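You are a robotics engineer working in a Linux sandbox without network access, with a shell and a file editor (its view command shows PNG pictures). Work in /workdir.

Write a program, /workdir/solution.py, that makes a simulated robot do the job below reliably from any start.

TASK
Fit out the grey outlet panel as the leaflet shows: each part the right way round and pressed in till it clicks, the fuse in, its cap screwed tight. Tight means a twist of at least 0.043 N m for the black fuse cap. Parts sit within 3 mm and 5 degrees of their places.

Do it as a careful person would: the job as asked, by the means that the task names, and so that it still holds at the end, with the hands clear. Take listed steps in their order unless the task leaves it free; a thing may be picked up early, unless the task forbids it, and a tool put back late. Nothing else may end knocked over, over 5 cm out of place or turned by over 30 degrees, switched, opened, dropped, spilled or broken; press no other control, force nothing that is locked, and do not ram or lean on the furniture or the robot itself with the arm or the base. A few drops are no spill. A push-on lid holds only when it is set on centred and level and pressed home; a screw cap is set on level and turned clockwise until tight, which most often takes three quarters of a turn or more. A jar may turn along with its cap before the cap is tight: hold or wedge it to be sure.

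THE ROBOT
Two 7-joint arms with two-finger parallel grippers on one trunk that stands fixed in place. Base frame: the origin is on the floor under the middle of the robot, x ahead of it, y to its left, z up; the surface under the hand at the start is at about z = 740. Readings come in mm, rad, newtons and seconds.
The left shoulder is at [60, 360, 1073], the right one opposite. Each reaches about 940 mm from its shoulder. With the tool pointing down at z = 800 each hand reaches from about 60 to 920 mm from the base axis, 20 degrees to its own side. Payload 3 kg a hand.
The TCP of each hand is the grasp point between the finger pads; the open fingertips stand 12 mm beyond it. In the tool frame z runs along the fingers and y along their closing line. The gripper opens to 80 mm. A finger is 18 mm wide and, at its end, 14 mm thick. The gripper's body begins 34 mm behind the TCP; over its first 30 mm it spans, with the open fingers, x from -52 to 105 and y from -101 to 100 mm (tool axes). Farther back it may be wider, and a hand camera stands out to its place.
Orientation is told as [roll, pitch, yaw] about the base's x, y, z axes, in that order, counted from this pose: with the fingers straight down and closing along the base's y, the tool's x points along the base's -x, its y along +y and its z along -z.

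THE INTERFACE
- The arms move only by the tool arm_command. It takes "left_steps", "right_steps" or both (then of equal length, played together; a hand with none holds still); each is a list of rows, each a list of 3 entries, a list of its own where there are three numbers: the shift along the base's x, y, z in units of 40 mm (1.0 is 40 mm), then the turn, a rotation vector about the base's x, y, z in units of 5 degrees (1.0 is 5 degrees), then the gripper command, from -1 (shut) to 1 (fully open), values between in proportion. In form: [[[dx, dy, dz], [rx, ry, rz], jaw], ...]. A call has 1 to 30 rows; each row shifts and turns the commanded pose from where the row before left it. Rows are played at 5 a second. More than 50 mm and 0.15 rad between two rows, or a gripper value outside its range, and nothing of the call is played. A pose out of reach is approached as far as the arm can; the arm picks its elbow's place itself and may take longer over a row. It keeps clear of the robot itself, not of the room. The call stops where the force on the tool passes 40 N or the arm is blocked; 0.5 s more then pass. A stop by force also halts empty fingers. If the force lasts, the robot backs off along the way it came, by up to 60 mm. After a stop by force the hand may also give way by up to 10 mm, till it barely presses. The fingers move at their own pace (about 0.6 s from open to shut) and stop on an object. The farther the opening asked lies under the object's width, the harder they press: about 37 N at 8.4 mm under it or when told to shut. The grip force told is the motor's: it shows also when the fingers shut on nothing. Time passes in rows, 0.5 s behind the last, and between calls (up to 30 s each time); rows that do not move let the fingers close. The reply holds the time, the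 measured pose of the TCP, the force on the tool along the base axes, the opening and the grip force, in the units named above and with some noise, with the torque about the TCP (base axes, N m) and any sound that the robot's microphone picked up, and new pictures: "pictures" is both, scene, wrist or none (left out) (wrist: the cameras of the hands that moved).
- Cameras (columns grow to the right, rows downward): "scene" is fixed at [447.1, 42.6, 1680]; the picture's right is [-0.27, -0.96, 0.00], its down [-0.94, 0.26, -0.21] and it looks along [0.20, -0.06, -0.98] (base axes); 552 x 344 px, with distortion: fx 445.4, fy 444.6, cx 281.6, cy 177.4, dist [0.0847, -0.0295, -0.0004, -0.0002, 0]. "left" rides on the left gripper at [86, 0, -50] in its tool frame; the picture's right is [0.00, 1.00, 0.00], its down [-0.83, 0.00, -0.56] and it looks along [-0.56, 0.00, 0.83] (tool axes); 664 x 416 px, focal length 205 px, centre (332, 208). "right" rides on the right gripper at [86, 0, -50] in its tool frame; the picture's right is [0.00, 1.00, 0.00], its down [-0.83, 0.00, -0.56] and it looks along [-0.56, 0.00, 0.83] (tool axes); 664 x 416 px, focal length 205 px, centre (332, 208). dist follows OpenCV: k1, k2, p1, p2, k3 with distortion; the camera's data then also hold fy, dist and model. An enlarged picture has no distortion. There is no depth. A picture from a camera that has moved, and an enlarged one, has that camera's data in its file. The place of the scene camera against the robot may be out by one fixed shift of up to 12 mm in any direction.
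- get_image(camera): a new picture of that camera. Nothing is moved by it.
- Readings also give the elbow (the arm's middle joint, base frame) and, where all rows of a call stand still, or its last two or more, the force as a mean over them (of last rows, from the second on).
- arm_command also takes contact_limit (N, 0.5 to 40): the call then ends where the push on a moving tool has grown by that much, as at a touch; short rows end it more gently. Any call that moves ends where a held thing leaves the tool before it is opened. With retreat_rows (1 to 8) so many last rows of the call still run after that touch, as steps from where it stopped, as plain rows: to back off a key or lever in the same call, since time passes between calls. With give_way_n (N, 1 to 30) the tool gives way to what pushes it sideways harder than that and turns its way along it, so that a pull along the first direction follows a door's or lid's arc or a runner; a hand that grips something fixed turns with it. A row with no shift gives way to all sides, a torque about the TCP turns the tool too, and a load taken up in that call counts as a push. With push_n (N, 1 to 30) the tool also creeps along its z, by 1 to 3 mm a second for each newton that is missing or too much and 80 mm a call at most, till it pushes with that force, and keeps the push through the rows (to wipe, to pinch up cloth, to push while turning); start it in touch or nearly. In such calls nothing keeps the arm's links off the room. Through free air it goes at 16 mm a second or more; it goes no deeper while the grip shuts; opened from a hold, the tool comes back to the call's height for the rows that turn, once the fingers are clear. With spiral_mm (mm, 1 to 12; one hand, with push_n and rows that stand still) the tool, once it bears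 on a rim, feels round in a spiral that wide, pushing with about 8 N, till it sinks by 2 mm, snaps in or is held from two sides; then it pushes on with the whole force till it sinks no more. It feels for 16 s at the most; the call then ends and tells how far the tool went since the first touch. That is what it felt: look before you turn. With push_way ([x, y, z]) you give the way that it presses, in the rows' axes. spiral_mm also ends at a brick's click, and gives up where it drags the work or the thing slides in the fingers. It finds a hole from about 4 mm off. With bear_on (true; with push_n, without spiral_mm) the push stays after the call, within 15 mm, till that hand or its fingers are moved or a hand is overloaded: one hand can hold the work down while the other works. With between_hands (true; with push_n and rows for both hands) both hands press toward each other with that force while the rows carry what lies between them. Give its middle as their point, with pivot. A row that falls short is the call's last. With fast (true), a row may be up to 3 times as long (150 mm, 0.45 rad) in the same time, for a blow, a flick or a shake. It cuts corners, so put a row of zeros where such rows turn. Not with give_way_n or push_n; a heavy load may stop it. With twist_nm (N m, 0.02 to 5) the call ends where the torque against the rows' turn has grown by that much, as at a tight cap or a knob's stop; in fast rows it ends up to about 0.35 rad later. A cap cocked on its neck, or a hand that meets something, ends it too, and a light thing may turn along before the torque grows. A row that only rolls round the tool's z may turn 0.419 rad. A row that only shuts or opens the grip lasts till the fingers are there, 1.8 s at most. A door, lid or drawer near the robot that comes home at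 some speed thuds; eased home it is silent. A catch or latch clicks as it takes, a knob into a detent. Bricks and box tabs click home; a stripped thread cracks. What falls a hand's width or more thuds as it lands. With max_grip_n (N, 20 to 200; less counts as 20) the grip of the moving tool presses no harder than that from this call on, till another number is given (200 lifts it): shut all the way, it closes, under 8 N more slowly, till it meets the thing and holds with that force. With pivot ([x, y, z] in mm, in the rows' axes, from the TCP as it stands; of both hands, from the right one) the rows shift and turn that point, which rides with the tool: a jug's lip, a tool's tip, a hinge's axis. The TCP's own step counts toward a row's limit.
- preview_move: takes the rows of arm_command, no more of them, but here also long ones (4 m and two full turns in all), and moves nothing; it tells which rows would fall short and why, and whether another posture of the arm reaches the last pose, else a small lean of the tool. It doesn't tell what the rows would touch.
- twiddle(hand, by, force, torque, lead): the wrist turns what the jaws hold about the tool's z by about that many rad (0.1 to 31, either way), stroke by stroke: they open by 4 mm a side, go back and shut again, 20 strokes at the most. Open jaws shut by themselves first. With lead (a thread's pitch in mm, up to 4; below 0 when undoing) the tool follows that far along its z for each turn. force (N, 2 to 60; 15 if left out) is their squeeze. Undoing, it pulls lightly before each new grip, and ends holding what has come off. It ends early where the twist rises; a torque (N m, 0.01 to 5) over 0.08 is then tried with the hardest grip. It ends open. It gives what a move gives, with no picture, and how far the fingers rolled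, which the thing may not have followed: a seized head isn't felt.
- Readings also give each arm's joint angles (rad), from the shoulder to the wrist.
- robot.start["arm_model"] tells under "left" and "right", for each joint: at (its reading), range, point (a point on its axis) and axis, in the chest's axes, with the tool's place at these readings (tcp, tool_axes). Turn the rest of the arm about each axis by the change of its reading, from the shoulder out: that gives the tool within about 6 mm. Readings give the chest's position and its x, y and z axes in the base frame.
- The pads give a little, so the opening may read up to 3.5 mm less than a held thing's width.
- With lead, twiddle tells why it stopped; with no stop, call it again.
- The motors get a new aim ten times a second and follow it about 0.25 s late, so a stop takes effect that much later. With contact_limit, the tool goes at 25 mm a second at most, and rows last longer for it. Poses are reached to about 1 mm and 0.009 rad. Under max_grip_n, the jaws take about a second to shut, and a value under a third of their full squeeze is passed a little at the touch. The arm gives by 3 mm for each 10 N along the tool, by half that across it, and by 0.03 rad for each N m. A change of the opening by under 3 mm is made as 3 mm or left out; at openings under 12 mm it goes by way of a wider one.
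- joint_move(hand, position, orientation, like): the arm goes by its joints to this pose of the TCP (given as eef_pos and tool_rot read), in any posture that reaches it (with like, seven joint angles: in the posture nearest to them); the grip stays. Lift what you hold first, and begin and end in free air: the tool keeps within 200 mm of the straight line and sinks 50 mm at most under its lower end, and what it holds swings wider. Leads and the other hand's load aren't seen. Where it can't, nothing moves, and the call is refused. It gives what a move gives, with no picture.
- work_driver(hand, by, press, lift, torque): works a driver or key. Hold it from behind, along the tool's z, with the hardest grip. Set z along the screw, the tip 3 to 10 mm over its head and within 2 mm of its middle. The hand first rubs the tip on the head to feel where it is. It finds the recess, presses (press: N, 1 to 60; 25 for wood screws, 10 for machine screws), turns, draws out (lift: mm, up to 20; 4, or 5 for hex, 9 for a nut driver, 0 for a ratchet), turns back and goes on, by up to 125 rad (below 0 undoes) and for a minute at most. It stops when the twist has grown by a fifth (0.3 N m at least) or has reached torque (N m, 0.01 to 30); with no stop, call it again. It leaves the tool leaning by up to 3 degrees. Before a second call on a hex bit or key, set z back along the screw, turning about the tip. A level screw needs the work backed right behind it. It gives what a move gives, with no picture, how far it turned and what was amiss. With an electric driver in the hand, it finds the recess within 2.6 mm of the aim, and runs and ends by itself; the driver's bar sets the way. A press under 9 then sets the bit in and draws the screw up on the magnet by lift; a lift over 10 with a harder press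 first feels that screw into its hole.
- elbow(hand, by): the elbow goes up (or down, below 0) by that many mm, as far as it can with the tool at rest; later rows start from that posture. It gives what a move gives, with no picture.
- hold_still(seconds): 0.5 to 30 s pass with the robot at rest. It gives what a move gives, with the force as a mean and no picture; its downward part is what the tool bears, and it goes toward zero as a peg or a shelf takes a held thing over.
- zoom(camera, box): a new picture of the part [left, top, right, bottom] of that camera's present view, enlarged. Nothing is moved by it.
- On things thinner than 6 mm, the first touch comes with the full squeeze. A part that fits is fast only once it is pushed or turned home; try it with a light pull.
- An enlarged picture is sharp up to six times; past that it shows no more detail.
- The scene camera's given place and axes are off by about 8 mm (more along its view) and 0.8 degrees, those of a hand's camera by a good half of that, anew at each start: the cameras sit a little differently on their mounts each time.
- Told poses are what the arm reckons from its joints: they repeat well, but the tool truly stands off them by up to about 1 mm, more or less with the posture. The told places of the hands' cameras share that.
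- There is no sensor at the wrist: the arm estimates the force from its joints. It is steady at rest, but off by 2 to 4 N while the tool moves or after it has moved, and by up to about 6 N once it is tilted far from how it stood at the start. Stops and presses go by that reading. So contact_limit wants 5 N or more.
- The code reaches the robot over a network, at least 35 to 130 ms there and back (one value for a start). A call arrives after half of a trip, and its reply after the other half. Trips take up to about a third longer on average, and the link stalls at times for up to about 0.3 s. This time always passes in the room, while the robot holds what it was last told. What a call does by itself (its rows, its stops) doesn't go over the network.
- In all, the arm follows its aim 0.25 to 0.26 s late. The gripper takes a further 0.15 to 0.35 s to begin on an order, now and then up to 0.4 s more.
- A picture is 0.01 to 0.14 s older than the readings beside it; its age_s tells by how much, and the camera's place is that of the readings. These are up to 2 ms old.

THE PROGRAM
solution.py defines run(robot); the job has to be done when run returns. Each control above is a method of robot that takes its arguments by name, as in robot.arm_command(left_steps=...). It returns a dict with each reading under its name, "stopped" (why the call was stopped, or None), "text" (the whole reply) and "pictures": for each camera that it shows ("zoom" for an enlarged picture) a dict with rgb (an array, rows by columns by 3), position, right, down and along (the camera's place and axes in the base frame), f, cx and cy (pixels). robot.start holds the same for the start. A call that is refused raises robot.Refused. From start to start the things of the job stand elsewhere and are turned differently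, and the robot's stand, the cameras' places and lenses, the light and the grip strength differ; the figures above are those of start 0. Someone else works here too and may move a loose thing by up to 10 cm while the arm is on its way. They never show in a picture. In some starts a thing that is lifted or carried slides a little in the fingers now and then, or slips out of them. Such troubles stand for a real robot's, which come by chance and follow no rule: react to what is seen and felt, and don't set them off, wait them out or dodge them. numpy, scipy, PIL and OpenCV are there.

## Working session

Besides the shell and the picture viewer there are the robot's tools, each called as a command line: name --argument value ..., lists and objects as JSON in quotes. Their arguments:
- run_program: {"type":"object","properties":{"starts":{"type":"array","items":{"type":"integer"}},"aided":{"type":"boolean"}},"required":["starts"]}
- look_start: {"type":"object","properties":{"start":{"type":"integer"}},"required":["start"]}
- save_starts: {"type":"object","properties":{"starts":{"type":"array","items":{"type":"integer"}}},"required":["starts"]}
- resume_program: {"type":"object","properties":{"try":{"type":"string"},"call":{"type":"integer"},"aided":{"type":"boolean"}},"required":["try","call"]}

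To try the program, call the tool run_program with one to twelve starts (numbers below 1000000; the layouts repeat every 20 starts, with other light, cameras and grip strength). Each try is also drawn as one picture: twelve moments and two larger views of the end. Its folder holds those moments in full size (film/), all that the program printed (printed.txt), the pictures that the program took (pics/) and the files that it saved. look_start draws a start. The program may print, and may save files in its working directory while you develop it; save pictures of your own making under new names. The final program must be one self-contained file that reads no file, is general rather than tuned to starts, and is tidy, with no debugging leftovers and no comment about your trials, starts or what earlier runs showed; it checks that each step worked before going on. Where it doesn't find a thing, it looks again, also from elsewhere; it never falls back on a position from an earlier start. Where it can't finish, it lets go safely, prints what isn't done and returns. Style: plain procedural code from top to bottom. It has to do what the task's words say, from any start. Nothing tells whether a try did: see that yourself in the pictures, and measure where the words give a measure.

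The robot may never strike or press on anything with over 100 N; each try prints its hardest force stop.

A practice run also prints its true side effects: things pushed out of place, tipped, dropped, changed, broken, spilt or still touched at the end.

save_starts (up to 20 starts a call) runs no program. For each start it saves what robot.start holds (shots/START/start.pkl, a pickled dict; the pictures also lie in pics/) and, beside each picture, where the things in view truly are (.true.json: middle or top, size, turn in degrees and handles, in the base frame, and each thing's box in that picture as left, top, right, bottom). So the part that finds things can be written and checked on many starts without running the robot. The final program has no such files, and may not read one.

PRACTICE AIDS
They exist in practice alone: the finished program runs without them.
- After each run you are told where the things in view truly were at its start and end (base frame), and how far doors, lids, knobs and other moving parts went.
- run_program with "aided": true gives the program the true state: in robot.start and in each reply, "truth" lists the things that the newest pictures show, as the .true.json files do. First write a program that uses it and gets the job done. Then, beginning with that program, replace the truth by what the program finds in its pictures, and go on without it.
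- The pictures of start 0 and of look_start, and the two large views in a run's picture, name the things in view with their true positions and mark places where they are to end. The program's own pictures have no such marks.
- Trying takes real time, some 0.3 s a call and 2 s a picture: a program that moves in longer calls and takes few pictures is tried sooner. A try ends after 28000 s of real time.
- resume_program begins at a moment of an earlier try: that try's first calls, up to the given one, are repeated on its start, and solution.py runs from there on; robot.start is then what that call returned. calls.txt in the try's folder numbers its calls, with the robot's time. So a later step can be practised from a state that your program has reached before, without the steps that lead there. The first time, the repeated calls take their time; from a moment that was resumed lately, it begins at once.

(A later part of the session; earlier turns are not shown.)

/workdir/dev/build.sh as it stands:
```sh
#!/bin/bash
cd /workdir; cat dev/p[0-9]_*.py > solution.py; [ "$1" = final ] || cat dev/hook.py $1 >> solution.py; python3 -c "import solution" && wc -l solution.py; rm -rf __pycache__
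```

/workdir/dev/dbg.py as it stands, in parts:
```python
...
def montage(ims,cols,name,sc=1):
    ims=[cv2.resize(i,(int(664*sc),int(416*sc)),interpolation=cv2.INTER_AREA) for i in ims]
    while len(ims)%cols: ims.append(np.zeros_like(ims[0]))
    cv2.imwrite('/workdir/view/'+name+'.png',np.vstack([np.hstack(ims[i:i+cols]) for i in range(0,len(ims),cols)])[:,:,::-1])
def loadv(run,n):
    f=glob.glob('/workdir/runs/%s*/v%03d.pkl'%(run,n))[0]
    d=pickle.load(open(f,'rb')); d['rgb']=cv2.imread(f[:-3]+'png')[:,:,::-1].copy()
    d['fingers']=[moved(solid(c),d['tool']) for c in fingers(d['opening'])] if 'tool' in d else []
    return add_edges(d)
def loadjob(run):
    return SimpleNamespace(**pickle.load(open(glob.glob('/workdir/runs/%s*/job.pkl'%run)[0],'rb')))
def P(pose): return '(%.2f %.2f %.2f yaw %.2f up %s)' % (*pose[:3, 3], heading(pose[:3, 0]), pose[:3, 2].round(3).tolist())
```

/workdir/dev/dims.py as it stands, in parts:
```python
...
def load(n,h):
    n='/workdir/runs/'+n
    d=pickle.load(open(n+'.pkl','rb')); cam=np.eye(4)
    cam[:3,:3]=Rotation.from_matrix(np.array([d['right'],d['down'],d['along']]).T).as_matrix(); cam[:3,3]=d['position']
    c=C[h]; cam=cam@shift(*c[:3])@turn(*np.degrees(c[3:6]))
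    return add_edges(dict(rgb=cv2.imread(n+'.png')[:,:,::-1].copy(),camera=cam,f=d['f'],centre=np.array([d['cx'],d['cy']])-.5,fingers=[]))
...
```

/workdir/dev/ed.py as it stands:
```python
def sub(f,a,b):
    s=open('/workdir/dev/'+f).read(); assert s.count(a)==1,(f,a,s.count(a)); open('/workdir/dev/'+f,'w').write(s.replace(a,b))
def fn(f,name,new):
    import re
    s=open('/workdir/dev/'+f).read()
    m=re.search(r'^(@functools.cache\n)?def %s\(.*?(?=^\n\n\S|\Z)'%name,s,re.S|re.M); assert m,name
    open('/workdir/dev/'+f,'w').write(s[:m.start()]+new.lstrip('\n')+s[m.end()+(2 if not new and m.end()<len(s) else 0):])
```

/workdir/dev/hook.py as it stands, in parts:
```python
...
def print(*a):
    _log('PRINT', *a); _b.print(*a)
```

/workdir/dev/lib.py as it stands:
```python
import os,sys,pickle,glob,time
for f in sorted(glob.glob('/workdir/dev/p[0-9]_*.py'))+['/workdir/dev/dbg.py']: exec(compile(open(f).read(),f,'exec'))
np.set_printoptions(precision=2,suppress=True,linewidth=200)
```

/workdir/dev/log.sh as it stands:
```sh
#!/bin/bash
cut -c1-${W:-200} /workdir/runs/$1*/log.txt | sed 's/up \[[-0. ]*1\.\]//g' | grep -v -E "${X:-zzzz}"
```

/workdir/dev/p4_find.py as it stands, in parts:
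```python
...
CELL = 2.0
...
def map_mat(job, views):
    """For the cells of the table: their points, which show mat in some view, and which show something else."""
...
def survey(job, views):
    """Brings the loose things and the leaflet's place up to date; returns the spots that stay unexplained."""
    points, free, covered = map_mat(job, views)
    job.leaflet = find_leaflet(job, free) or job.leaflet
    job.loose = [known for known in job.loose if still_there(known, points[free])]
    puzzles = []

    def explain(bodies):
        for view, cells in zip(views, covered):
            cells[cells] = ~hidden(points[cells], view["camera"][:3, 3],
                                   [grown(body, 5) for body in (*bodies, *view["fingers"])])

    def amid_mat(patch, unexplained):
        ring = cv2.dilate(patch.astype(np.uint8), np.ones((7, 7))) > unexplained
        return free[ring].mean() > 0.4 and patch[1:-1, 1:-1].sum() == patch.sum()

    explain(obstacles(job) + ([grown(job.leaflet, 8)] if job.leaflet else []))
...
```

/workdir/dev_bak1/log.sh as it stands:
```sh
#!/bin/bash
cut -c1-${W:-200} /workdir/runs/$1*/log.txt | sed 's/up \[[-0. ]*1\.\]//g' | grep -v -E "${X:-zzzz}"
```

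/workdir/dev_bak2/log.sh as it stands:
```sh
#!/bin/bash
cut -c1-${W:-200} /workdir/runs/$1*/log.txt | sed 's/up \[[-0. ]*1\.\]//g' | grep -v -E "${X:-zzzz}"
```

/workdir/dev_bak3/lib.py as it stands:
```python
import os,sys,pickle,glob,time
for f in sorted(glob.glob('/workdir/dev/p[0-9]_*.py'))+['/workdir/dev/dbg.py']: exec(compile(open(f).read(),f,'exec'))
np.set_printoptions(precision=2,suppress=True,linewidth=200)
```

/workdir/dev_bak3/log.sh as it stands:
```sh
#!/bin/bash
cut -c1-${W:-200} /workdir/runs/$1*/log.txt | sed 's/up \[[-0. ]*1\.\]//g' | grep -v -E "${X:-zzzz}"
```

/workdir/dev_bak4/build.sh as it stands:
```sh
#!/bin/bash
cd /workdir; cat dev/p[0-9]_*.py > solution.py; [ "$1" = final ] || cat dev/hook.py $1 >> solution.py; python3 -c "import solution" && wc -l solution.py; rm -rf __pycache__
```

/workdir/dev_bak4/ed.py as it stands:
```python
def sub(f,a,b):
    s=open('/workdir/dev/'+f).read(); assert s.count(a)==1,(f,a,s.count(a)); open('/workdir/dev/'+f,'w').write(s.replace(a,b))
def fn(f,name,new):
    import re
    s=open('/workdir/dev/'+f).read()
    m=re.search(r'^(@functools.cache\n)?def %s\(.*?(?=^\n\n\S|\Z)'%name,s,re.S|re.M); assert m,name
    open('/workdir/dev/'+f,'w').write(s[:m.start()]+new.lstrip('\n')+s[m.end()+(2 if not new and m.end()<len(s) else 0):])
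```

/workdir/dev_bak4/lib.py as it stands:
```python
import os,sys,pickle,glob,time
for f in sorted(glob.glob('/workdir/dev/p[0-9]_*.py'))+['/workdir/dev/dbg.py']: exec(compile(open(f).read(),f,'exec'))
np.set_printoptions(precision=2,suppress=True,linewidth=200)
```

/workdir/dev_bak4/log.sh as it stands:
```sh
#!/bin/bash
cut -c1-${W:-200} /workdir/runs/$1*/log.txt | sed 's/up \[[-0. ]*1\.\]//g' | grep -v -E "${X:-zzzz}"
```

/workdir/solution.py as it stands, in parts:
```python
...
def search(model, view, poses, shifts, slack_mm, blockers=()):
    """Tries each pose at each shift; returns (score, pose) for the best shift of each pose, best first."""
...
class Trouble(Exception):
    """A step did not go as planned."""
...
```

View /workdir/view/m.png

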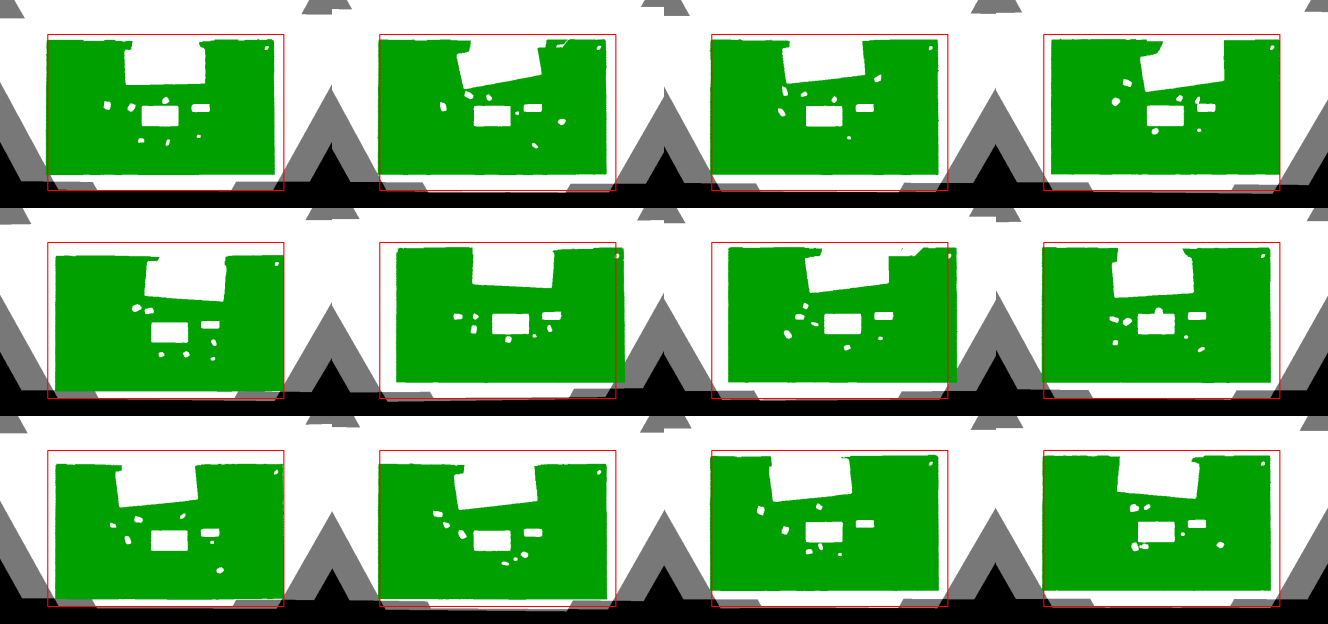

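```bash
cd /workdir && cat > /tmp/e3.py <<'EOF'
exec(open('/workdir/dev/ed.py').read())
sub('p4_find.py','''    puzzles = []

    def explain''','''    rim, puzzles = cv2.convexHull(np.argwhere(free).astype(np.int32)), []

    def explain''')
sub('p4_find.py','''        return free[ring].mean() > 0.4 and patch[1:-1, 1:-1].sum() == patch.sum()
''','''        return free[ring].mean() > 0.4 and cv2.pointPolygonTest(rim, np.argwhere(patch).mean(axis=0), True) * CELL > 20
''')
EOF
python3 /tmp/e3.py; python3 - <<'EOF'
exec(open('/workdir/dev/lib.py').read())
for s in (50,51,47,52):
    run='049_start%d'%s
    job=loadjob(run); views=[loadv(run,n) for n in range(1,7)]
    job.loose=[]
    inspect=lambda job,points: None
    print(s,[p[:2].round().tolist() for p in survey(job,views)])
EOF
```

```text
50 [[722.0, 159.0], [705.0, 90.0], [453.0, 24.0], [455.0, -111.0], [625.0, -241.0], [429.0, -256.0], [522.0, -261.0]]
51 [[672.0, 217.0], [598.0, 130.0], [672.0, 121.0], [540.0, -57.0], [561.0, -199.0], [603.0, -281.0], [677.0, -292.0]]
47 [[682.0, 296.0], [749.0, 157.0], [735.0, 48.0], [646.0, -106.0], [676.0, -191.0], [458.0, -201.0], [1034.0, -337.0], [597.0, -347.0], [1023.0, -548.0]]
52 [[569.0, 228.0], [670.0, 163.0], [733.0, 131.0], [629.0, 81.0], [493.0, -94.0], [547.0, -275.0], [676.0, -293.0]]
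```

```bash
cd /workdir && cat > /tmp/e4.py <<'EOF'
exec(open('/workdir/dev/ed.py').read())
sub('p4_find.py','''    points, free, covered = map_mat(job, views)
    job.leaflet''','''    points, free, covered = map_mat(job, views)
    if free.mean() < 0.1:
        raise Trouble("the mat is not seen")
    job.leaflet''')
EOF
python3 /tmp/e4.py; dev/build.sh final; awk 'length>120' solution.py | head -3; dev/build.sh
cat > dev/sum.sh <<'EOF'
#!/bin/bash
for d in /workdir/runs/$1_start*; do echo -n "${d##*start}: "; cat $d/log.txt | python3 -c "
import sys,re
last=None;o=[];x=[]
for l in sys.stdin:
    if 'STEP' in l: last=None
    m=re.search(r\"push_n': (\d+), 'give\",l)
    if m: last=m.group(1)
    m=re.search(r'height (.*) (\S+) (\S+)$',l.strip())
    if m: o.append('%s/%s'%(last or '',m.group(2)))
    m=re.search(r'identify \[.*?\] 29',l)
    if m or 'TROUBLE' in l or 'REFUSED' in l or 'locate' in l or 'spiral' in l or 'creep left' in l and float(re.search(r'left (\S+)',l).group(1))>3 and 'F [' in l and 0: x.append('     '+l.strip()[:140])
print(' '.join(o))
if x: print('\n'.join(x))
"; done
EOF
chmod +x dev/sum.sh
```

```text
1491 solution.py
1584 solution.py
```

run_program --starts '[58,59,60,61,62,63,64,65,1006,2007,3008,4009]'

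```text
start 58: the program ran to its end; ended at 670 s after 323 calls; force stops 0; side effects: none; picture: runs/050_start58/film.png
truly, at the start (base frame, mm): black mains outlet middle [751.0, 124.0, 752.0], turned 3.0 degrees; black mains outlet middle [801.0, 217.0, 752.0], turned 149.0 degrees; grey usb module middle [576.0, -67.0, 752.0], turned 122.0 degrees; red rocker middle [579.0, -197.0, 754.0], turned -19.0 degrees; black fuse socket middle [679.0, -347.0, 749.0], turned -14.0 degrees; black fuse cap middle [509.0, -68.0, 748.0], turned 104.0 degrees; grey outlet panel middle [680.0, -20.0, 775.0], turned -90.0 degrees
truly, at the end (base frame, mm): white cartridge fuse middle [659.0, -69.0, 776.0], turned 87.0 degrees; black mains outlet middle [697.0, -18.0, 768.0], turned -90.0 degrees; black mains outlet middle [663.0, -18.0, 768.0], turned -90.0 degrees; grey usb module middle [680.0, 32.0, 768.0], turned -90.0 degrees; red rocker middle [694.0, -69.0, 771.0], turned -90.0 degrees; black fuse socket middle [659.0, -69.0, 768.0], turned 2.0 degrees; black fuse cap middle [659.0, -69.0, 788.0], turned 47.0 degrees
The mains outlet: the fingers met something on their way down to the mains outlet
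The panel is fitted out.

start 59: the program ran to its end; ended at 662 s after 332 calls; force stops 0; side effects: none; picture: runs/050_start59/film.png
truly, at the start (base frame, mm): white cartridge fuse middle [675.0, -212.0, 760.0], turned 90.0 degrees; black mains outlet middle [774.0, 311.0, 752.0], turned 175.0 degrees; black mains outlet middle [566.0, 394.0, 752.0], turned 16.0 degrees; grey usb module middle [631.0, 302.0, 752.0], turned 71.0 degrees; red rocker middle [725.0, -265.0, 754.0], turned -58.0 degrees; black fuse socket middle [504.0, -63.0, 749.0], turned 42.0 degrees; black fuse cap middle [561.0, -96.0, 748.0], turned -52.0 degrees; grey outlet panel middle [630.0, 30.0, 775.0], turned -90.0 degrees
truly, at the end (base frame, mm): white cartridge fuse middle [609.0, -19.0, 776.0], turned -25.0 degrees; black mains outlet middle [647.0, 32.0, 768.0], turned -90.0 degrees; black mains outlet middle [613.0, 32.0, 768.0], turned -90.0 degrees; grey usb module middle [630.0, 82.0, 768.0], turned -90.0 degrees; red rocker middle [644.0, -19.0, 771.0], turned -90.0 degrees; black fuse socket middle [609.0, -19.0, 768.0], turned 1.0 degrees; black fuse cap middle [609.0, -19.0, 788.0], turned -64.0 degrees
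The mains outlet: the part slipped out of the left hand
The panel is fitted out.

start 60: the program ran to its end; ended at 582 s after 290 calls; force stops 0; side effects: none; picture: runs/050_start60/film.png
truly, at the start (base frame, mm): white cartridge fuse middle [675.0, -212.0, 760.0], turned 90.0 degrees; black mains outlet middle [746.0, 94.0, 752.0], turned -151.0 degrees; black mains outlet middle [655.0, 259.0, 752.0], turned -176.0 degrees; grey usb module middle [764.0, 216.0, 752.0], turned -34.0 degrees; red rocker middle [760.0, -8.0, 754.0], turned -91.0 degrees; black fuse socket middle [482.0, -7.0, 749.0], turned 156.0 degrees; black fuse cap middle [629.0, -116.0, 748.0], turned 112.0 degrees; grey outlet panel middle [630.0, 30.0, 775.0], turned -90.0 degrees; leaflet middle [914.0, 47.0, 873.0], turned -87.0 degrees
truly, at the end (base frame, mm): white cartridge fuse middle [609.0, -19.0, 776.0], turned -20.0 degrees; black mains outlet middle [647.0, 32.0, 768.0], turned -90.0 degrees; black mains outlet middle [613.0, 32.0, 768.0], turned -90.0 degrees; grey usb module middle [630.0, 82.0, 768.0], turned -90.0 degrees; red rocker middle [644.0, -19.0, 771.0], turned -90.0 degrees; black fuse socket middle [609.0, -19.0, 768.0], turned -1.0 degrees; black fuse cap middle [609.0, -19.0, 788.0], turned 127.0 degrees
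The panel is fitted out.

start 61: the program ran to its end; ended at 627 s after 310 calls; force stops 0; side effects: none; picture: runs/050_start61/film.png
truly, at the start (base frame, mm): white cartridge fuse middle [675.0, -212.0, 760.0], turned 90.0 degrees; black mains outlet middle [618.0, 268.0, 752.0], turned 124.0 degrees; black mains outlet middle [821.0, 327.0, 752.0], turned -16.0 degrees; grey usb module middle [624.0, 164.0, 752.0], turned 162.0 degrees; red rocker middle [537.0, -42.0, 754.0], turned -77.0 degrees; black fuse socket middle [696.0, -245.0, 748.0], turned -46.0 degrees; black fuse cap middle [567.0, -241.0, 748.0], turned 44.0 degrees; grey outlet panel middle [630.0, 30.0, 775.0], turned -90.0 degrees; leaflet middle [902.0, -63.0, 873.0], turned -98.0 degrees
truly, at the end (base frame, mm): white cartridge fuse middle [609.0, -19.0, 776.0], turned 87.0 degrees; black mains outlet middle [647.0, 32.0, 768.0], turned -90.0 degrees; black mains outlet middle [613.0, 32.0, 768.0], turned -90.0 degrees; grey usb module middle [630.0, 82.0, 768.0], turned -90.0 degrees; red rocker middle [644.0, -19.0, 771.0], turned -90.0 degrees; black fuse socket middle [609.0, -19.0, 768.0], turned -21.0 degrees; black fuse cap middle [609.0, -19.0, 788.0], turned 76.0 degrees
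The panel is fitted out.

start 62: the program ran to its end; ended at 592 s after 288 calls; force stops 0; side effects: none; picture: runs/050_start62/film.png
truly, at the start (base frame, mm): white cartridge fuse middle [625.0, -312.0, 760.0], turned 90.0 degrees; black mains outlet middle [671.0, 82.0, 752.0], turned 131.0 degrees; black mains outlet middle [461.0, -36.0, 752.0], turned -65.0 degrees; grey usb module middle [678.0, 225.0, 752.0], turned 21.0 degrees; red rocker middle [660.0, -43.0, 754.0], turned 163.0 degrees; black fuse socket middle [677.0, -155.0, 749.0], turned 147.0 degrees; black fuse cap middle [465.0, -140.0, 748.0], turned -97.0 degrees; grey outlet panel middle [580.0, -70.0, 775.0], turned -90.0 degrees
truly, at the end (base frame, mm): white cartridge fuse middle [559.0, -119.0, 776.0], turned -43.0 degrees; black mains outlet middle [563.0, -68.0, 768.0], turned -90.0 degrees; black mains outlet middle [597.0, -68.0, 768.0], turned -90.0 degrees; grey usb module middle [580.0, -18.0, 768.0], turned -90.0 degrees; red rocker middle [594.0, -119.0, 771.0], turned -90.0 degrees; black fuse socket middle [559.0, -119.0, 768.0], turned -1.0 degrees; black fuse cap middle [559.0, -119.0, 788.0], turned -158.0 degrees
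The panel is fitted out.

start 63: the program ran to its end; ended at 645 s after 310 calls; force stops 0; side effects: none; picture: runs/050_start63/film.png
truly, at the start (base frame, mm): white cartridge fuse middle [625.0, -262.0, 760.0], turned 90.0 degrees; black mains outlet middle [555.0, 184.0, 752.0], turned 102.0 degrees; black mains outlet middle [654.0, 350.0, 752.0], turned -24.0 degrees; grey usb module middle [674.0, 21.0, 752.0], turned 151.0 degrees; red rocker middle [724.0, -140.0, 754.0], turned 2.0 degrees; black fuse socket middle [632.0, -342.0, 749.0], turned -176.0 degrees; black fuse cap middle [513.0, -164.0, 748.0], turned 11.0 degrees; grey outlet panel middle [580.0, -20.0, 775.0], turned -90.0 degrees; leaflet middle [871.0, -7.0, 873.0], turned -96.0 degrees
truly, at the end (base frame, mm): white cartridge fuse middle [559.0, -69.0, 776.0], turned -60.0 degrees; black mains outlet middle [597.0, -18.0, 768.0], turned -90.0 degrees; black mains outlet middle [563.0, -18.0, 768.0], turned -90.0 degrees; grey usb module middle [580.0, 32.0, 768.0], turned -90.0 degrees; red rocker middle [594.0, -69.0, 771.0], turned -90.0 degrees; black fuse socket middle [559.0, -69.0, 768.0], turned -4.0 degrees; black fuse cap middle [559.0, -69.0, 788.0], turned -32.0 degrees
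The panel is fitted out.

start 64: the program ran to its end; ended at 585 s after 287 calls; force stops 1, the hardest at 46 N; side effects: none; picture: runs/050_start64/film.png
truly, at the start (base frame, mm): white cartridge fuse middle [625.0, -312.0, 760.0], turned 90.0 degrees; black mains outlet middle [682.0, 55.0, 752.0], turned -56.0 degrees; black mains outlet middle [627.0, 227.0, 752.0], turned -114.0 degrees; grey usb module middle [532.0, 174.0, 752.0], turned -69.0 degrees; red rocker middle [497.0, 111.0, 754.0], turned 118.0 degrees; black fuse socket middle [576.0, -437.0, 749.0], turned -69.0 degrees; black fuse cap middle [472.0, -337.0, 748.0], turned 127.0 degrees; grey outlet panel middle [580.0, -70.0, 775.0], turned -90.0 degrees; leaflet middle [859.0, 64.0, 873.0], turned -83.0 degrees
truly, at the end (base frame, mm): white cartridge fuse middle [559.0, -119.0, 776.0], turned 90.0 degrees; black mains outlet middle [597.0, -68.0, 768.0], turned -90.0 degrees; black mains outlet middle [563.0, -68.0, 768.0], turned -90.0 degrees; grey usb module middle [580.0, -18.0, 768.0], turned -90.0 degrees; red rocker middle [594.0, -119.0, 771.0], turned -90.0 degrees; black fuse socket middle [559.0, -119.0, 768.0], turned 0.0 degrees; black fuse cap middle [559.0, -119.0, 788.0], turned 128.0 degrees
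The panel is fitted out.

start 65: the program ran to its end; ended at 735 s after 347 calls; force stops 1, the hardest at 40 N; side effects: none; picture: runs/050_start65/film.png
truly, at the start (base frame, mm): white cartridge fuse middle [675.0, -312.0, 760.0], turned 90.0 degrees; black mains outlet middle [647.0, 74.0, 752.0], turned 25.0 degrees; black mains outlet middle [847.0, 102.0, 752.0], turned 126.0 degrees; grey usb module middle [751.0, 15.0, 752.0], turned -68.0 degrees; red rocker middle [580.0, -307.0, 754.0], turned -48.0 degrees; black fuse socket middle [739.0, -368.0, 749.0], turned 22.0 degrees; black fuse cap middle [750.0, -47.0, 748.0], turned -142.0 degrees; grey outlet panel middle [630.0, -70.0, 775.0], turned -90.0 degrees
truly, at the end (base frame, mm): white cartridge fuse middle [609.0, -119.0, 776.0], turned -33.0 degrees; black mains outlet middle [647.0, -68.0, 768.0], turned -90.0 degrees; black mains outlet middle [613.0, -68.0, 768.0], turned -90.0 degrees; grey usb module middle [630.0, -18.0, 768.0], turned -90.0 degrees; red rocker middle [644.0, -119.0, 771.0], turned -90.0 degrees; black fuse socket middle [609.0, -119.0, 768.0], turned -22.0 degrees; black fuse cap middle [609.0, -119.0, 788.0], turned 99.0 degrees
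The mains outlet: the mains outlet is no longer where it was seen
The panel is fitted out.

start 1006: the program ran to its end; ended at 737 s after 373 calls; force stops 0; side effects: none; picture: runs/050_start1006/film.png
truly, at the start (base frame, mm): white cartridge fuse middle [675.0, -212.0, 760.0], turned 90.0 degrees; black mains outlet middle [677.0, 184.0, 752.0], turned -36.0 degrees; black mains outlet middle [688.0, 314.0, 752.0], turned -13.0 degrees; grey usb module middle [488.0, 132.0, 752.0], turned 2.0 degrees; red rocker middle [718.0, 1.0, 754.0], turned 25.0 degrees; black fuse socket middle [478.0, -11.0, 749.0], turned -19.0 degrees; black fuse cap middle [513.0, -178.0, 748.0], turned 33.0 degrees; grey outlet panel middle [630.0, 30.0, 775.0], turned -90.0 degrees
truly, at the end (base frame, mm): white cartridge fuse middle [609.0, -19.0, 776.0], turned 89.0 degrees; black mains outlet middle [647.0, 32.0, 768.0], turned -90.0 degrees; black mains outlet middle [613.0, 32.0, 768.0], turned -90.0 degrees; grey usb module middle [630.0, 82.0, 768.0], turned -90.0 degrees; red rocker middle [644.0, -19.0, 771.0], turned -90.0 degrees; black fuse socket middle [609.0, -19.0, 768.0], turned -159.0 degrees; black fuse cap middle [609.0, -19.0, 788.0], turned -53.0 degrees
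The USB module: the part slipped out of the left hand
The fuse socket: the part slipped out of the left hand
The panel is fitted out.

start 2007: the program ran to its end; ended at 636 s after 326 calls; force stops 0; side effects: none; picture: runs/050_start2007/film.png
truly, at the start (base frame, mm): white cartridge fuse middle [675.0, -212.0, 760.0], turned 90.0 degrees; black mains outlet middle [747.0, 157.0, 752.0], turned -123.0 degrees; black mains outlet middle [680.0, 294.0, 752.0], turned 13.0 degrees; grey usb module middle [732.0, 47.0, 752.0], turned -56.0 degrees; red rocker middle [595.0, -342.0, 754.0], turned 142.0 degrees; black fuse socket middle [459.0, -200.0, 749.0], turned -132.0 degrees; black fuse cap middle [646.0, -106.0, 748.0], turned 68.0 degrees; grey outlet panel middle [630.0, 30.0, 775.0], turned -90.0 degrees
truly, at the end (base frame, mm): white cartridge fuse middle [609.0, -19.0, 776.0], turned -25.0 degrees; black mains outlet middle [647.0, 32.0, 768.0], turned -90.0 degrees; black mains outlet middle [613.0, 32.0, 768.0], turned -90.0 degrees; grey usb module middle [630.0, 82.0, 768.0], turned -89.0 degrees; red rocker middle [644.0, -19.0, 771.0], turned -90.0 degrees; black fuse socket middle [609.0, -19.0, 768.0], turned 2.0 degrees; black fuse cap middle [609.0, -19.0, 788.0], turned 10.0 degrees
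The mains outlet: the part slipped out of the left hand
The panel is fitted out.

start 3008: the program ran to its end; ended at 624 s after 303 calls; force stops 0; side effects: none; picture: runs/050_start3008/film.png
truly, at the start (base frame, mm): white cartridge fuse middle [675.0, -212.0, 760.0], turned 90.0 degrees; black mains outlet middle [768.0, 243.0, 752.0], turned 14.0 degrees; black mains outlet middle [649.0, 259.0, 752.0], turned -148.0 degrees; grey usb module middle [724.0, -24.0, 752.0], turned 49.0 degrees; red rocker middle [841.0, -258.0, 754.0], turned 24.0 degrees; black fuse socket middle [753.0, 139.0, 749.0], turned 111.0 degrees; black fuse cap middle [505.0, -104.0, 748.0], turned -87.0 degrees; grey outlet panel middle [630.0, 30.0, 775.0], turned -90.0 degrees
truly, at the end (base frame, mm): white cartridge fuse middle [609.0, -18.0, 776.0], turned 102.0 degrees; black mains outlet middle [613.0, 32.0, 768.0], turned -90.0 degrees; black mains outlet middle [647.0, 32.0, 768.0], turned -89.0 degrees; grey usb module middle [630.0, 82.0, 768.0], turned -90.0 degrees; red rocker middle [644.0, -19.0, 771.0], turned -90.0 degrees; black fuse socket middle [609.0, -19.0, 768.0], turned 0.0 degrees; black fuse cap middle [609.0, -19.0, 788.0], turned -132.0 degrees
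The panel is fitted out.

start 4009: the program ran to its end; ended at 592 s after 288 calls; force stops 0; side effects: none; picture: runs/050_start4009/film.png
truly, at the start (base frame, mm): white cartridge fuse middle [675.0, -262.0, 760.0], turned 90.0 degrees; black mains outlet middle [708.0, 246.0, 752.0], turned -46.0 degrees; black mains outlet middle [814.0, 187.0, 752.0], turned 76.0 degrees; grey usb module middle [726.0, -95.0, 752.0], turned -17.0 degrees; red rocker middle [539.0, 36.0, 754.0], turned -147.0 degrees; black fuse socket middle [719.0, -194.0, 749.0], turned -27.0 degrees; black fuse cap middle [547.0, -202.0, 748.0], turned -163.0 degrees; grey outlet panel middle [630.0, -20.0, 775.0], turned -90.0 degrees
truly, at the end (base frame, mm): white cartridge fuse middle [609.0, -69.0, 776.0], turned -33.0 degrees; black mains outlet middle [613.0, -18.0, 768.0], turned -90.0 degrees; black mains outlet middle [647.0, -18.0, 768.0], turned -90.0 degrees; grey usb module middle [630.0, 32.0, 768.0], turned -90.0 degrees; red rocker middle [644.0, -69.0, 771.0], turned -90.0 degrees; black fuse socket middle [609.0, -69.0, 768.0], turned 20.0 degrees; black fuse cap middle [609.0, -69.0, 788.0], turned -133.0 degrees
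The panel is fitted out.
```

```bash
cd /workdir; dev/sum.sh 050; for s in 64 65; do echo == $s; W=230 dev/log.sh 050_start$s | grep -B3 -A2 "passed its limit"; done; echo == 58; W=230 dev/log.sh 050_start58 | grep -B5 -A8 "TROUBLE"
```

```text
1006: 19/0.06 16/-0.12 /None 19/0.07 22/-0.39 /None 16/-0.16 /-0.11 /-0.14
     [ 244 249.7 v45] TROUBLE in play the part slipped out of the left hand ['(512.2 124.5 817.4 yaw -12.9 up [ 0.01 -0.    1.  ]) open 0.0 F [ 1
     [ 373 433.9 v73] TROUBLE in play the part slipped out of the left hand ['(500.1 14.6 864.7 yaw -70.4 up [-0.19  0.53  0.82]) open 0.0 F [ 1.
2007: 19/-0.19 /None 22/-0.1 16/-0.04 22/-0.2 22/-0.14 /-0.84 /-0.15
     [ 211 192.8 v38] TROUBLE in play the part slipped out of the left hand ['(657.4 203.7 820.5 yaw -113.1 up [-0.   -0.01  1.  ]) open 20.2 F [
3008: 19/-0.11 16/-0.05 16/0.05 22/-0.24 22/-0.17 /-0.06 /-0.22
     [ 259 257.6 v47] push {'push_n': 8, 'spiral_mm': 4, 'push_way': [0, 0, -1]} (630.6 82.6 788.2 yaw -89.9 up [-0. -0.  1.]) open 26.7 F [-0.6 
     [ 315 338.9 v56] push {'push_n': 8, 'spiral_mm': 4, 'push_way': [0, 0, -1]} (644.3 -19.4 789.0 yaw 179.8 up [-0.    0.02  1.  ]) open 24.0 F
4009: 19/-0.18 22/-0.15 16/0.25 16/-0.17 16/-0.04 /-0.11 /-0.16
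     [ 275 273.8 v47] push {'push_n': 8, 'spiral_mm': 4, 'push_way': [0, 0, -1]} (629.5 33.7 788.2 yaw 90.0 up [-0.  0.  1.]) open 27.0 F [ 6.8 -
58: 19/-0.05 /None 19/0.03 22/0.19 19/-0.07 16/-0.07 /-0.4 /-0.23
     [ 254 251.6 v47] identify [ 754. -243.  739.] 29 9 0.10 mains outlet (749.4 -243.6 743.7 yaw -179.8 up [ 0.  0. -1.])
     [ 272 251.6 v47] identify [ 754. -243.  739.] 29 26 1.00 fuse block (724.1 -239.8 739.1 yaw 0.2 up [-0. -0.  1.])
59: /None 19/-0.23 19/-0.23 22/0.04 19/-0.21 22/-0.14 /-0.15 /-0.1
     [ 181 150.3 v31] TROUBLE in play the part slipped out of the left hand ['(724.1 201.9 821.4 yaw -57.5 up [-0.01  0.    1.  ]) open 34.6 F [0
     [ 299 322.2 v59] push {'push_n': 8, 'spiral_mm': 4, 'push_way': [0, 0, -1]} (630.6 81.3 788.9 yaw -90.3 up [-0. -0.  1.]) open 26.9 F [ 0.5 
     [ 342 376.1 v66] push {'push_n': 8, 'spiral_mm': 4, 'push_way': [0, 0, -1]} (643.2 -18.5 789.0 yaw 89.4 up [-0.02 -0.01  1.  ]) open 31.1 F 
     [ 475 543.3 v90] push {'push_n': 5, 'spiral_mm': 4, 'push_way': [0, 0, -1]} (609.9 -18.4 803.6 yaw -0.3 up [-0.01  0.01  1.  ]) open 16.4 F 
60: 19/-0.15 19/0.08 12/-0.06 19/-0.05 19/-0.15 /-0.33 /-0.07
     [ 272 264.7 v47] push {'push_n': 8, 'spiral_mm': 4, 'push_way': [0, 0, -1]} (629.6 82.1 788.5 yaw -89.9 up [-0.01 -0.    1.  ]) open 27.2 F 
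61: 25/-0.15 25/-0.13 22/-0.12 22/-0.11 25/-0.1 /-0.46 /0.05
62: 16/-0.15 19/-0.15 12/-0.07 19/-0.19 22/0.03 /-0.15 /-0.23
     [ 425 471.6 v78] push {'push_n': 5, 'spiral_mm': 4, 'push_way': [0, 0, -1]} (558.2 -118.1 802.4 yaw -0.3 up [0.01 0.01 1.  ]) open 16.3 F [-
63: 19/0.07 19/-0.05 19/0.37 25/-0.55 19/-0.23 /-0.34 /-0.36
     [ 155 108.6 v24] identify [520.  42. 740.] 29 21 0.28 USB module (534.5 67.2 753.8 yaw 83.6 up [0.1  0.99 0.12])
     [ 194 132.7 v26] identify [520. -48. 740.] 29 27 0.00 mains outlet (530.3 -75.2 762.1 yaw 90.2 up [0.99 0.   0.12])
64: 19/0.01 19/0.09 12/0.04 16/-0.18 16/-0.04 /0.24 /-0.15
     [ 184 159.8 v33] push {'push_n': 8, 'spiral_mm': 4, 'push_way': [0, 0, -1]} (596.6 -67.7 788.4 yaw -179.8 up [-0.01 -0.    1.  ]) open 45.0 
     [ 308 316.1 v54] push {'push_n': 8, 'spiral_mm': 4, 'push_way': [0, 0, -1]} (593.6 -118.4 789.0 yaw 90.3 up [-0.02 -0.    1.  ]) open 30.9 F
65: /None 19/0.04 19/-0.05 16/-0.04 22/-0.18 22/-0.19 /-0.29 /-0.18
     [ 160 142.8 v30] TROUBLE in look_again the mains outlet is no longer where it was seen ['(647.2 74.7 825.8 yaw -65.2 up [-0.    0.01  1.  ])
     [ 319 363.8 v60] push {'push_n': 8, 'spiral_mm': 4, 'push_way': [0, 0, -1]} (630.4 -16.1 788.0 yaw -89.7 up [ 0. -0.  1.]) open 26.9 F [-1.2
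     [ 351 411.3 v67] push {'push_n': 8, 'spiral_mm': 4, 'push_way': [0, 0, -1]} (643.2 -118.1 789.1 yaw 90.2 up [-0.02 -0.    1.  ]) open 30.7 F
     [ 510 615.5 v93] push {'push_n': 5, 'spiral_mm': 4, 'push_way': [0, 0, -1]} (608.1 -118.0 802.5 yaw -0.3 up [-0.02  0.    1.  ]) open 16.8 F
== 64
[ 223 217.8 v40]    reply stopped in row 5 (left hand): the force on the tool changed by as much as was asked; the commanded pose now li []
[ 225 220.0 v40] push {'push_n': 12, 'give_way_n': 2} (563.8 -68.3 794.2 yaw 0.2 up [-0.01  0.01  1.  ]) open 14.1 F [ 1.9  2.1 13.2]
[ 228 222.2 v40] push {'push_n': 16, 'give_way_n': 2} (563.9 -68.3 794.1 yaw 0.2 up [-0.01  0.01  1.  ]) open 14.1 F [ 1.1  2.8 15.4]
[ 229 223.3 v40]    reply stopped in row 3 (left hand): the force on the tool passed its limit at 46 N (the readings are from after the  ['heard: snap']
[ 229 223.3 v40] push {'push_n': 19, 'give_way_n': 2} (564.7 -68.6 793.3 yaw 0.2 ) open 13.8 F [-0.7  1.9  3.6]
[ 231 226.1 v41] panel 0.99 left (580.6 -70.3 777.4 yaw 0.1 )
== 65
[ 300 344.8 v60] panel 0.89 left (629.7 -69.1 776.8 yaw 0.1 )
[ 303 351.2 v60]    reply stopped in row 5 (left hand): the force on the tool changed by as much as was asked; the commanded pose now li []
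[ 303 351.2 v60] creep left 14.0 off [ 0.63  0.06 14.03] (630.9 -17.8 805.6 yaw -90.2 up [-0.01 -0.    1.  ]) open 26.9 F [ 0.4 -0.6 -0.1]
[ 319 363.8 v60]    reply stopped in row 2 (left hand): the force on the tool passed its limit at 40 N (the readings are from after the  ['the left tool went since the first touch: [0.3, 1.3, 0.0]']
[ 319 363.8 v60] push {'push_n': 8, 'spiral_mm': 4, 'push_way': [0, 0, -1]} (630.4 -16.1 788.0 yaw -89.7 ) open 26.9 F [-1.2 -1.5  1.8]
[ 319 363.8 v60] inserted (630.4 -16.1 788.0 yaw -89.7 ) open 26.9 F [-1.2 -1.5  1.8] part-seat [0.04 1.69 0.93]
== 58
```

```bash
cd /workdir && W=200 dev/log.sh 050_start58 | sed -n '/STEP 1/,/STEP 2/p' | head -30; W=200 dev/log.sh 050_start58 | sed -n '1,/STEP 0/p' | tail -12;  W=200 dev/log.sh 050_start65 | sed -n '/STEP 2/,/STEP 3/p'
```

```text
[ 200 179.4 v35] STEP 1 mains outlet call 96
[ 203 186.3 v36] grasp mains outlet left fit (801.6 217.8 771.0 yaw -120.6 ) open 61 gap 10.5 reach 31
[ 206 191.0 v37] again 1.00 (801.6 217.9 760.7 yaw -120.4 up [0.   0.01 1.  ]) was (801.6 217.9 760.5 yaw -120.6 up [-0.    0.01  1.  ])
[ 208 196.1 v37]    reply stopped in row 6 (left hand): the force on the tool changed by as much as was asked; the commanded pose now li []
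[ 208 196.1 v37] creep left 5.8 off [ 0.38 -0.85  5.69] (802.0 217.0 776.9 yaw -120.3 ) open 60.8 F [-1.3  0.5  2.2]
[ 208 196.1 v37] PRINT The mains outlet: the fingers met something on their way down to the mains outlet
[ 213 206.3 v38] panel 0.99 right (678.5 -19.7 775.7 yaw 0.2 )
[ 214 206.3 v39] height mains outlet None 0.34
[ 227 231.9 v45] leaflet [[864.0, -291.0, 739.0], [1056.0, -271.0, 1004.0], [1056.0, -271.0, 739.0], [820.0, 127.0, 739.0], [1012.0, 147.0, 1004.0], [1012.0, 147.0, 739.0]]
[ 238 241.7 v46] identify [753. 243. 739.] 6 9 0.85 mains outlet (750.9 240.3 760.4 yaw -117.3 up [-0.    0.01  1.  ])
[ 254 251.6 v47] identify [ 754. -243.  739.] 29 9 0.10 mains outlet (749.4 -243.6 743.7 yaw -179.8 )
[ 272 251.6 v47] identify [ 754. -243.  739.] 29 26 1.00 fuse block (724.1 -239.8 739.1 yaw 0.2 )
[ 272 251.6 v47] fuse 0.88 (723.7 -261.5 743.1 yaw 0.2 up [ 0.01 -0.01  1.  ])
[ 272 251.6 v47] grasp mains outlet left fit (750.9 240.2 770.9 yaw -117.3 ) open 61 gap 41.1 reach 85
[ 284 283.4 v48] again 1.00 (750.8 240.4 760.8 yaw -117.3 up [0.   0.01 1.  ]) was (750.9 240.3 760.4 yaw -117.3 up [-0.    0.01  1.  ])
[ 287 290.2 v48] closed (750.7 240.2 772.0 yaw -117.5 ) open 44.8 F [-0.7 -0.5 -0.2] grip (-0.1 0.0 -11.0 yaw 0.2 up [-0.01  0.    1.  ])
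[ 289 291.8 v49] grip 0.98 (0.1 0.4 -11.3 yaw 0.2 )
[ 292 296.5 v50] grip 0.99 (0.1 0.4 -11.3 yaw 0.2 )
[ 293 296.5 v51] panel 0.92 left (680.5 -18.8 777.0 yaw 0.1 )
[ 298 303.5 v51] inserted (663.4 -16.7 792.3 yaw -0.2 ) open 44.8 F [-1.  -1.1 -0.4] part-seat [-0.07  0.41  4.01]
[ 304 313.1 v51] push {'push_n': 12, 'give_way_n': 2} (664.1 -17.1 794.4 yaw 0.2 ) open 13.8 F [-2.8  0.5 11.9]
[ 307 315.2 v51] push {'push_n': 16, 'give_way_n': 2} (664.1 -17.1 794.3 yaw 0.3 up [-0.01  0.    1.  ]) open 13.8 F [-2.1  0.5 14.7]
[ 309 317.4 v51]    reply None ['heard: snap']
[ 309 317.4 v51] push {'push_n': 19, 'give_way_n': 2} (663.9 -16.8 793.4 yaw 0.3 up [-0.01  0.    1.  ]) open 13.8 F [-0.2 -0.4 17.7]
[ 311 320.5 v52] panel 0.99 left (680.3 -18.7 777.0 yaw 0.1 )
[ 312 320.5 v53] height mains outlet 0.03 0.92
[ 312 320.5 v53] STEP 2 USB module call 159
[  47  68.3 v14] unwound left [-2.482, 0.935, 2.34, 2.754, -0.66, 1.229, 0.365] [0.237, -0.726, -0.419, 2.793, -0.321, 1.054, 0.077]
[  73  89.3 v21] cal right [-1.48  1.6   1.16] [-0.05 -0.56  0.16] panel (678.5 -19.6 775.3 yaw 0.2 )
[  79  89.3 v21] leaflet [[864.0, -295.0, 739.0], [1056.0, -275.0, 1004.0], [1056.0, -275.0, 739.0], [820.0, 123.0, 739.0], [1012.0, 143.0, 1004.0], [1012.0, 143.0, 739.0]]
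[  96 103.4 v22] identify [806. 220. 739.] 7 9 0.95 mains outlet (801.6 217.9 760.5 yaw -120.6 up [-0.    0.01  1.  ])
[ 109 107.2 v23] identify [755. 124. 739.] 7 9 0.89 mains outlet (751.3 124.9 760.4 yaw 93.0 )
[ 124 116.6 v24] identify [577. -67. 739.] 6 9 0.87 USB module (574.2 -66.3 759.1 yaw -148.2 )
[ 134 120.5 v25] identify [509. -69. 739.] 5 9 0.81 fuse cap (507.7 -67.6 739.2 yaw -1.0 )
[ 146 124.3 v26] identify [ 581. -200.  739.] 4 9 0.79 rocker (577.7 -196.2 758.7 yaw 71.3 up [0.01 0.   1.  ])
[ 155 128.3 v27] identify [ 728. -242.  739.] 7 9 0.98 fuse block (723.7 -238.8 739.5 yaw 0.3 up [-0.01  0.    1.  ])
[ 156 128.3 v27] fuse 0.91 (724.1 -261.0 743.5 yaw 0.3 up [-0.01  0.01  1.  ])
[ 163 132.2 v28] identify [ 680. -348.  739.] 3 9 0.94 fuse socket (670.1 -343.7 748.7 yaw 124.4 up [-0.97  0.23  0.11])
[ 165 132.2 v28] STEP 0 mains outlet call 65
[ 287 321.5 v55] STEP 2 USB module call 166
[ 290 328.7 v56] grasp USB module left fit (750.5 14.9 770.0 yaw -68.3 ) open 43 gap 23.2 reach 14
[ 292 333.6 v57] again 1.00 (750.5 15.1 760.9 yaw 21.7 ) was (750.5 14.9 760.5 yaw 21.7 )
[ 295 340.5 v57] closed (751.1 15.6 770.7 yaw -68.7 ) open 26.9 F [-0.4 -1.   0. ] grip (0.3 0.0 -9.8 yaw 89.9 up [-0.01  0.    1.  ])
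[ 297 342.1 v58] grip 0.91 (-0.6 -0.7 -10.1 yaw 90.2 up [-0.01  0.01  1.  ])
[ 299 344.8 v59] grip 0.89 (-0.6 -0.7 -10.1 yaw 90.2 up [-0.01  0.01  1.  ])
[ 300 344.8 v60] panel 0.89 left (629.7 -69.1 776.8 yaw 0.1 )
[ 303 351.2 v60]    reply stopped in row 5 (left hand): the force on the tool changed by as much as was asked; the commanded pose now li []
[ 303 351.2 v60] creep left 14.0 off [ 0.63  0.06 14.03] (630.9 -17.8 805.6 yaw -90.2 up [-0.01 -0.    1.  ]) open 26.9 F [ 0.4 -0.6 -0.1]
[ 319 363.8 v60]    reply stopped in row 2 (left hand): the force on the tool passed its limit at 40 N (the readings are from after the  ['the left tool went since the first touch: [0.3, 1.3, 0.0]']
[ 319 363.8 v60] push {'push_n': 8, 'spiral_mm': 4, 'push_way': [0, 0, -1]} (630.4 -16.1 788.0 yaw -89.7 ) open 26.9 F [-1.2 -1.5  1.8]
[ 319 363.8 v60] inserted (630.4 -16.1 788.0 yaw -89.7 ) open 26.9 F [-1.2 -1.5  1.8] part-seat [0.04 1.69 0.93]
[ 325 373.5 v60] push {'push_n': 12, 'give_way_n': 2} (630.0 -17.9 793.6 yaw -90.2 ) open 0.0 F [ 0.9  0.9 10.9]
[ 327 375.8 v60]    reply None ['heard: snap']
[ 327 375.8 v60] push {'push_n': 16, 'give_way_n': 2} (629.7 -17.7 792.5 yaw -90.3 ) open 0.0 F [-1.5  1.3 16.4]
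[ 330 379.0 v61] panel 0.94 left (630.2 -69.0 776.5 yaw 0.1 )
[ 330 379.0 v62] height USB module -0.04 0.99
[ 330 379.0 v62] STEP 3 rocker call 196
```

```bash
cd /workdir && W=200 dev/log.sh 050_start58 | sed -n '/STEP 5/,/STEP 6/p' | head -12; python3 - <<'EOF'
exec(open('/workdir/dev/lib.py').read())
run='050_start58'
j=pickle.load(open(glob.glob('/workdir/runs/%s*/step2.pkl'%run)[0],'rb'))[0]
for t in j['loose']: print(t['kind'],P(t['pose']),round(t['score'],2))
job=SimpleNamespace(**j); views=[loadv(run,n) for n in range(40,46)]
pts,free,cov=map_mat(job,views)
im=np.zeros(free.shape+(3,),np.uint8); im[free]=(0,160,0); im[sum(cov)>=2]=(255,255,255); im[(sum(cov)==1)]=(120,120,120)
montage([im[::-1,::-1].copy(),loadv(run,47)['rgb'],views[3]['rgb'],views[4]['rgb']],2,'m')
EOF
```

```text
[ 435 490.7 v77] STEP 5 fuse call 266
[ 438 497.3 v78] grasp fuse right fit (723.8 -260.8 777.5 yaw 0.3 ) open 19 gap 5.5 reach 102
[ 440 501.1 v79] fuse 0.95 (723.6 -261.5 743.5 yaw 0.3 up [-0.01  0.    1.  ])
[ 440 501.1 v79] again 0.95 (723.6 -261.5 743.5 yaw 0.3 up [-0.01  0.    1.  ]) was (724.1 -261.0 743.5 yaw 0.3 up [-0.01  0.01  1.  ])
[ 443 508.1 v79] closed (723.9 -261.6 777.7 yaw 0.1 ) open 5.1 F [0.4 2.5 1. ] grip (-0.3 0.0 -34.2 yaw 0.1 up [-0.01 -0.    1.  ])
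[ 445 509.7 v80] grip 0.94 (0.1 0.4 -33.7 yaw 0.1 up [-0.01 -0.01  1.  ])
[ 447 512.8 v81] grip 0.95 (-0.1 0.3 -33.5 yaw 0.1 up [-0.02 -0.01  1.  ])
[ 448 512.8 v82] panel 0.91 right (678.5 -20.3 775.5 yaw 0.4 )
[ 453 520.5 v82] inserted (658.2 -69.1 801.1 yaw 0.1 up [0.01 0.01 1.  ]) open 5.1 F [1.  1.1 0.2] part-seat [-0.    0.1   7.97]
[ 456 524.9 v83] panel 0.90 right (678.6 -20.3 775.4 yaw 0.4 )
[ 457 524.9 v84] height fuse -0.4 0.95
[ 457 524.9 v84] STEP 6 fuse cap call 290
USB module (574.24 -66.28 759.14 yaw -148.17 up [0.0, 0.001, 1.0]) 0.87
fuse cap (507.72 -67.63 739.15 yaw -0.97 up [0.0, -0.001, 1.0]) 0.81
rocker (577.75 -196.20 758.66 yaw 71.34 up [0.008, 0.001, 1.0]) 0.79
fuse (724.07 -261.04 743.52 yaw 0.25 up [-0.014, 0.01, 1.0]) 0.91
fuse block (723.68 -238.85 739.54 yaw 0.26 up [-0.005, 0.0, 1.0]) 0.98
fuse socket (670.13 -343.73 748.72 yaw 124.44 up [-0.967, 0.231, 0.109]) 0.94
fuse (723.73 -261.49 743.14 yaw 0.22 up [0.013, -0.005, 1.0]) 0.88
fuse block (724.09 -239.78 739.15 yaw 0.23 up [-0.0, -0.0, 1.0]) 1.0
```

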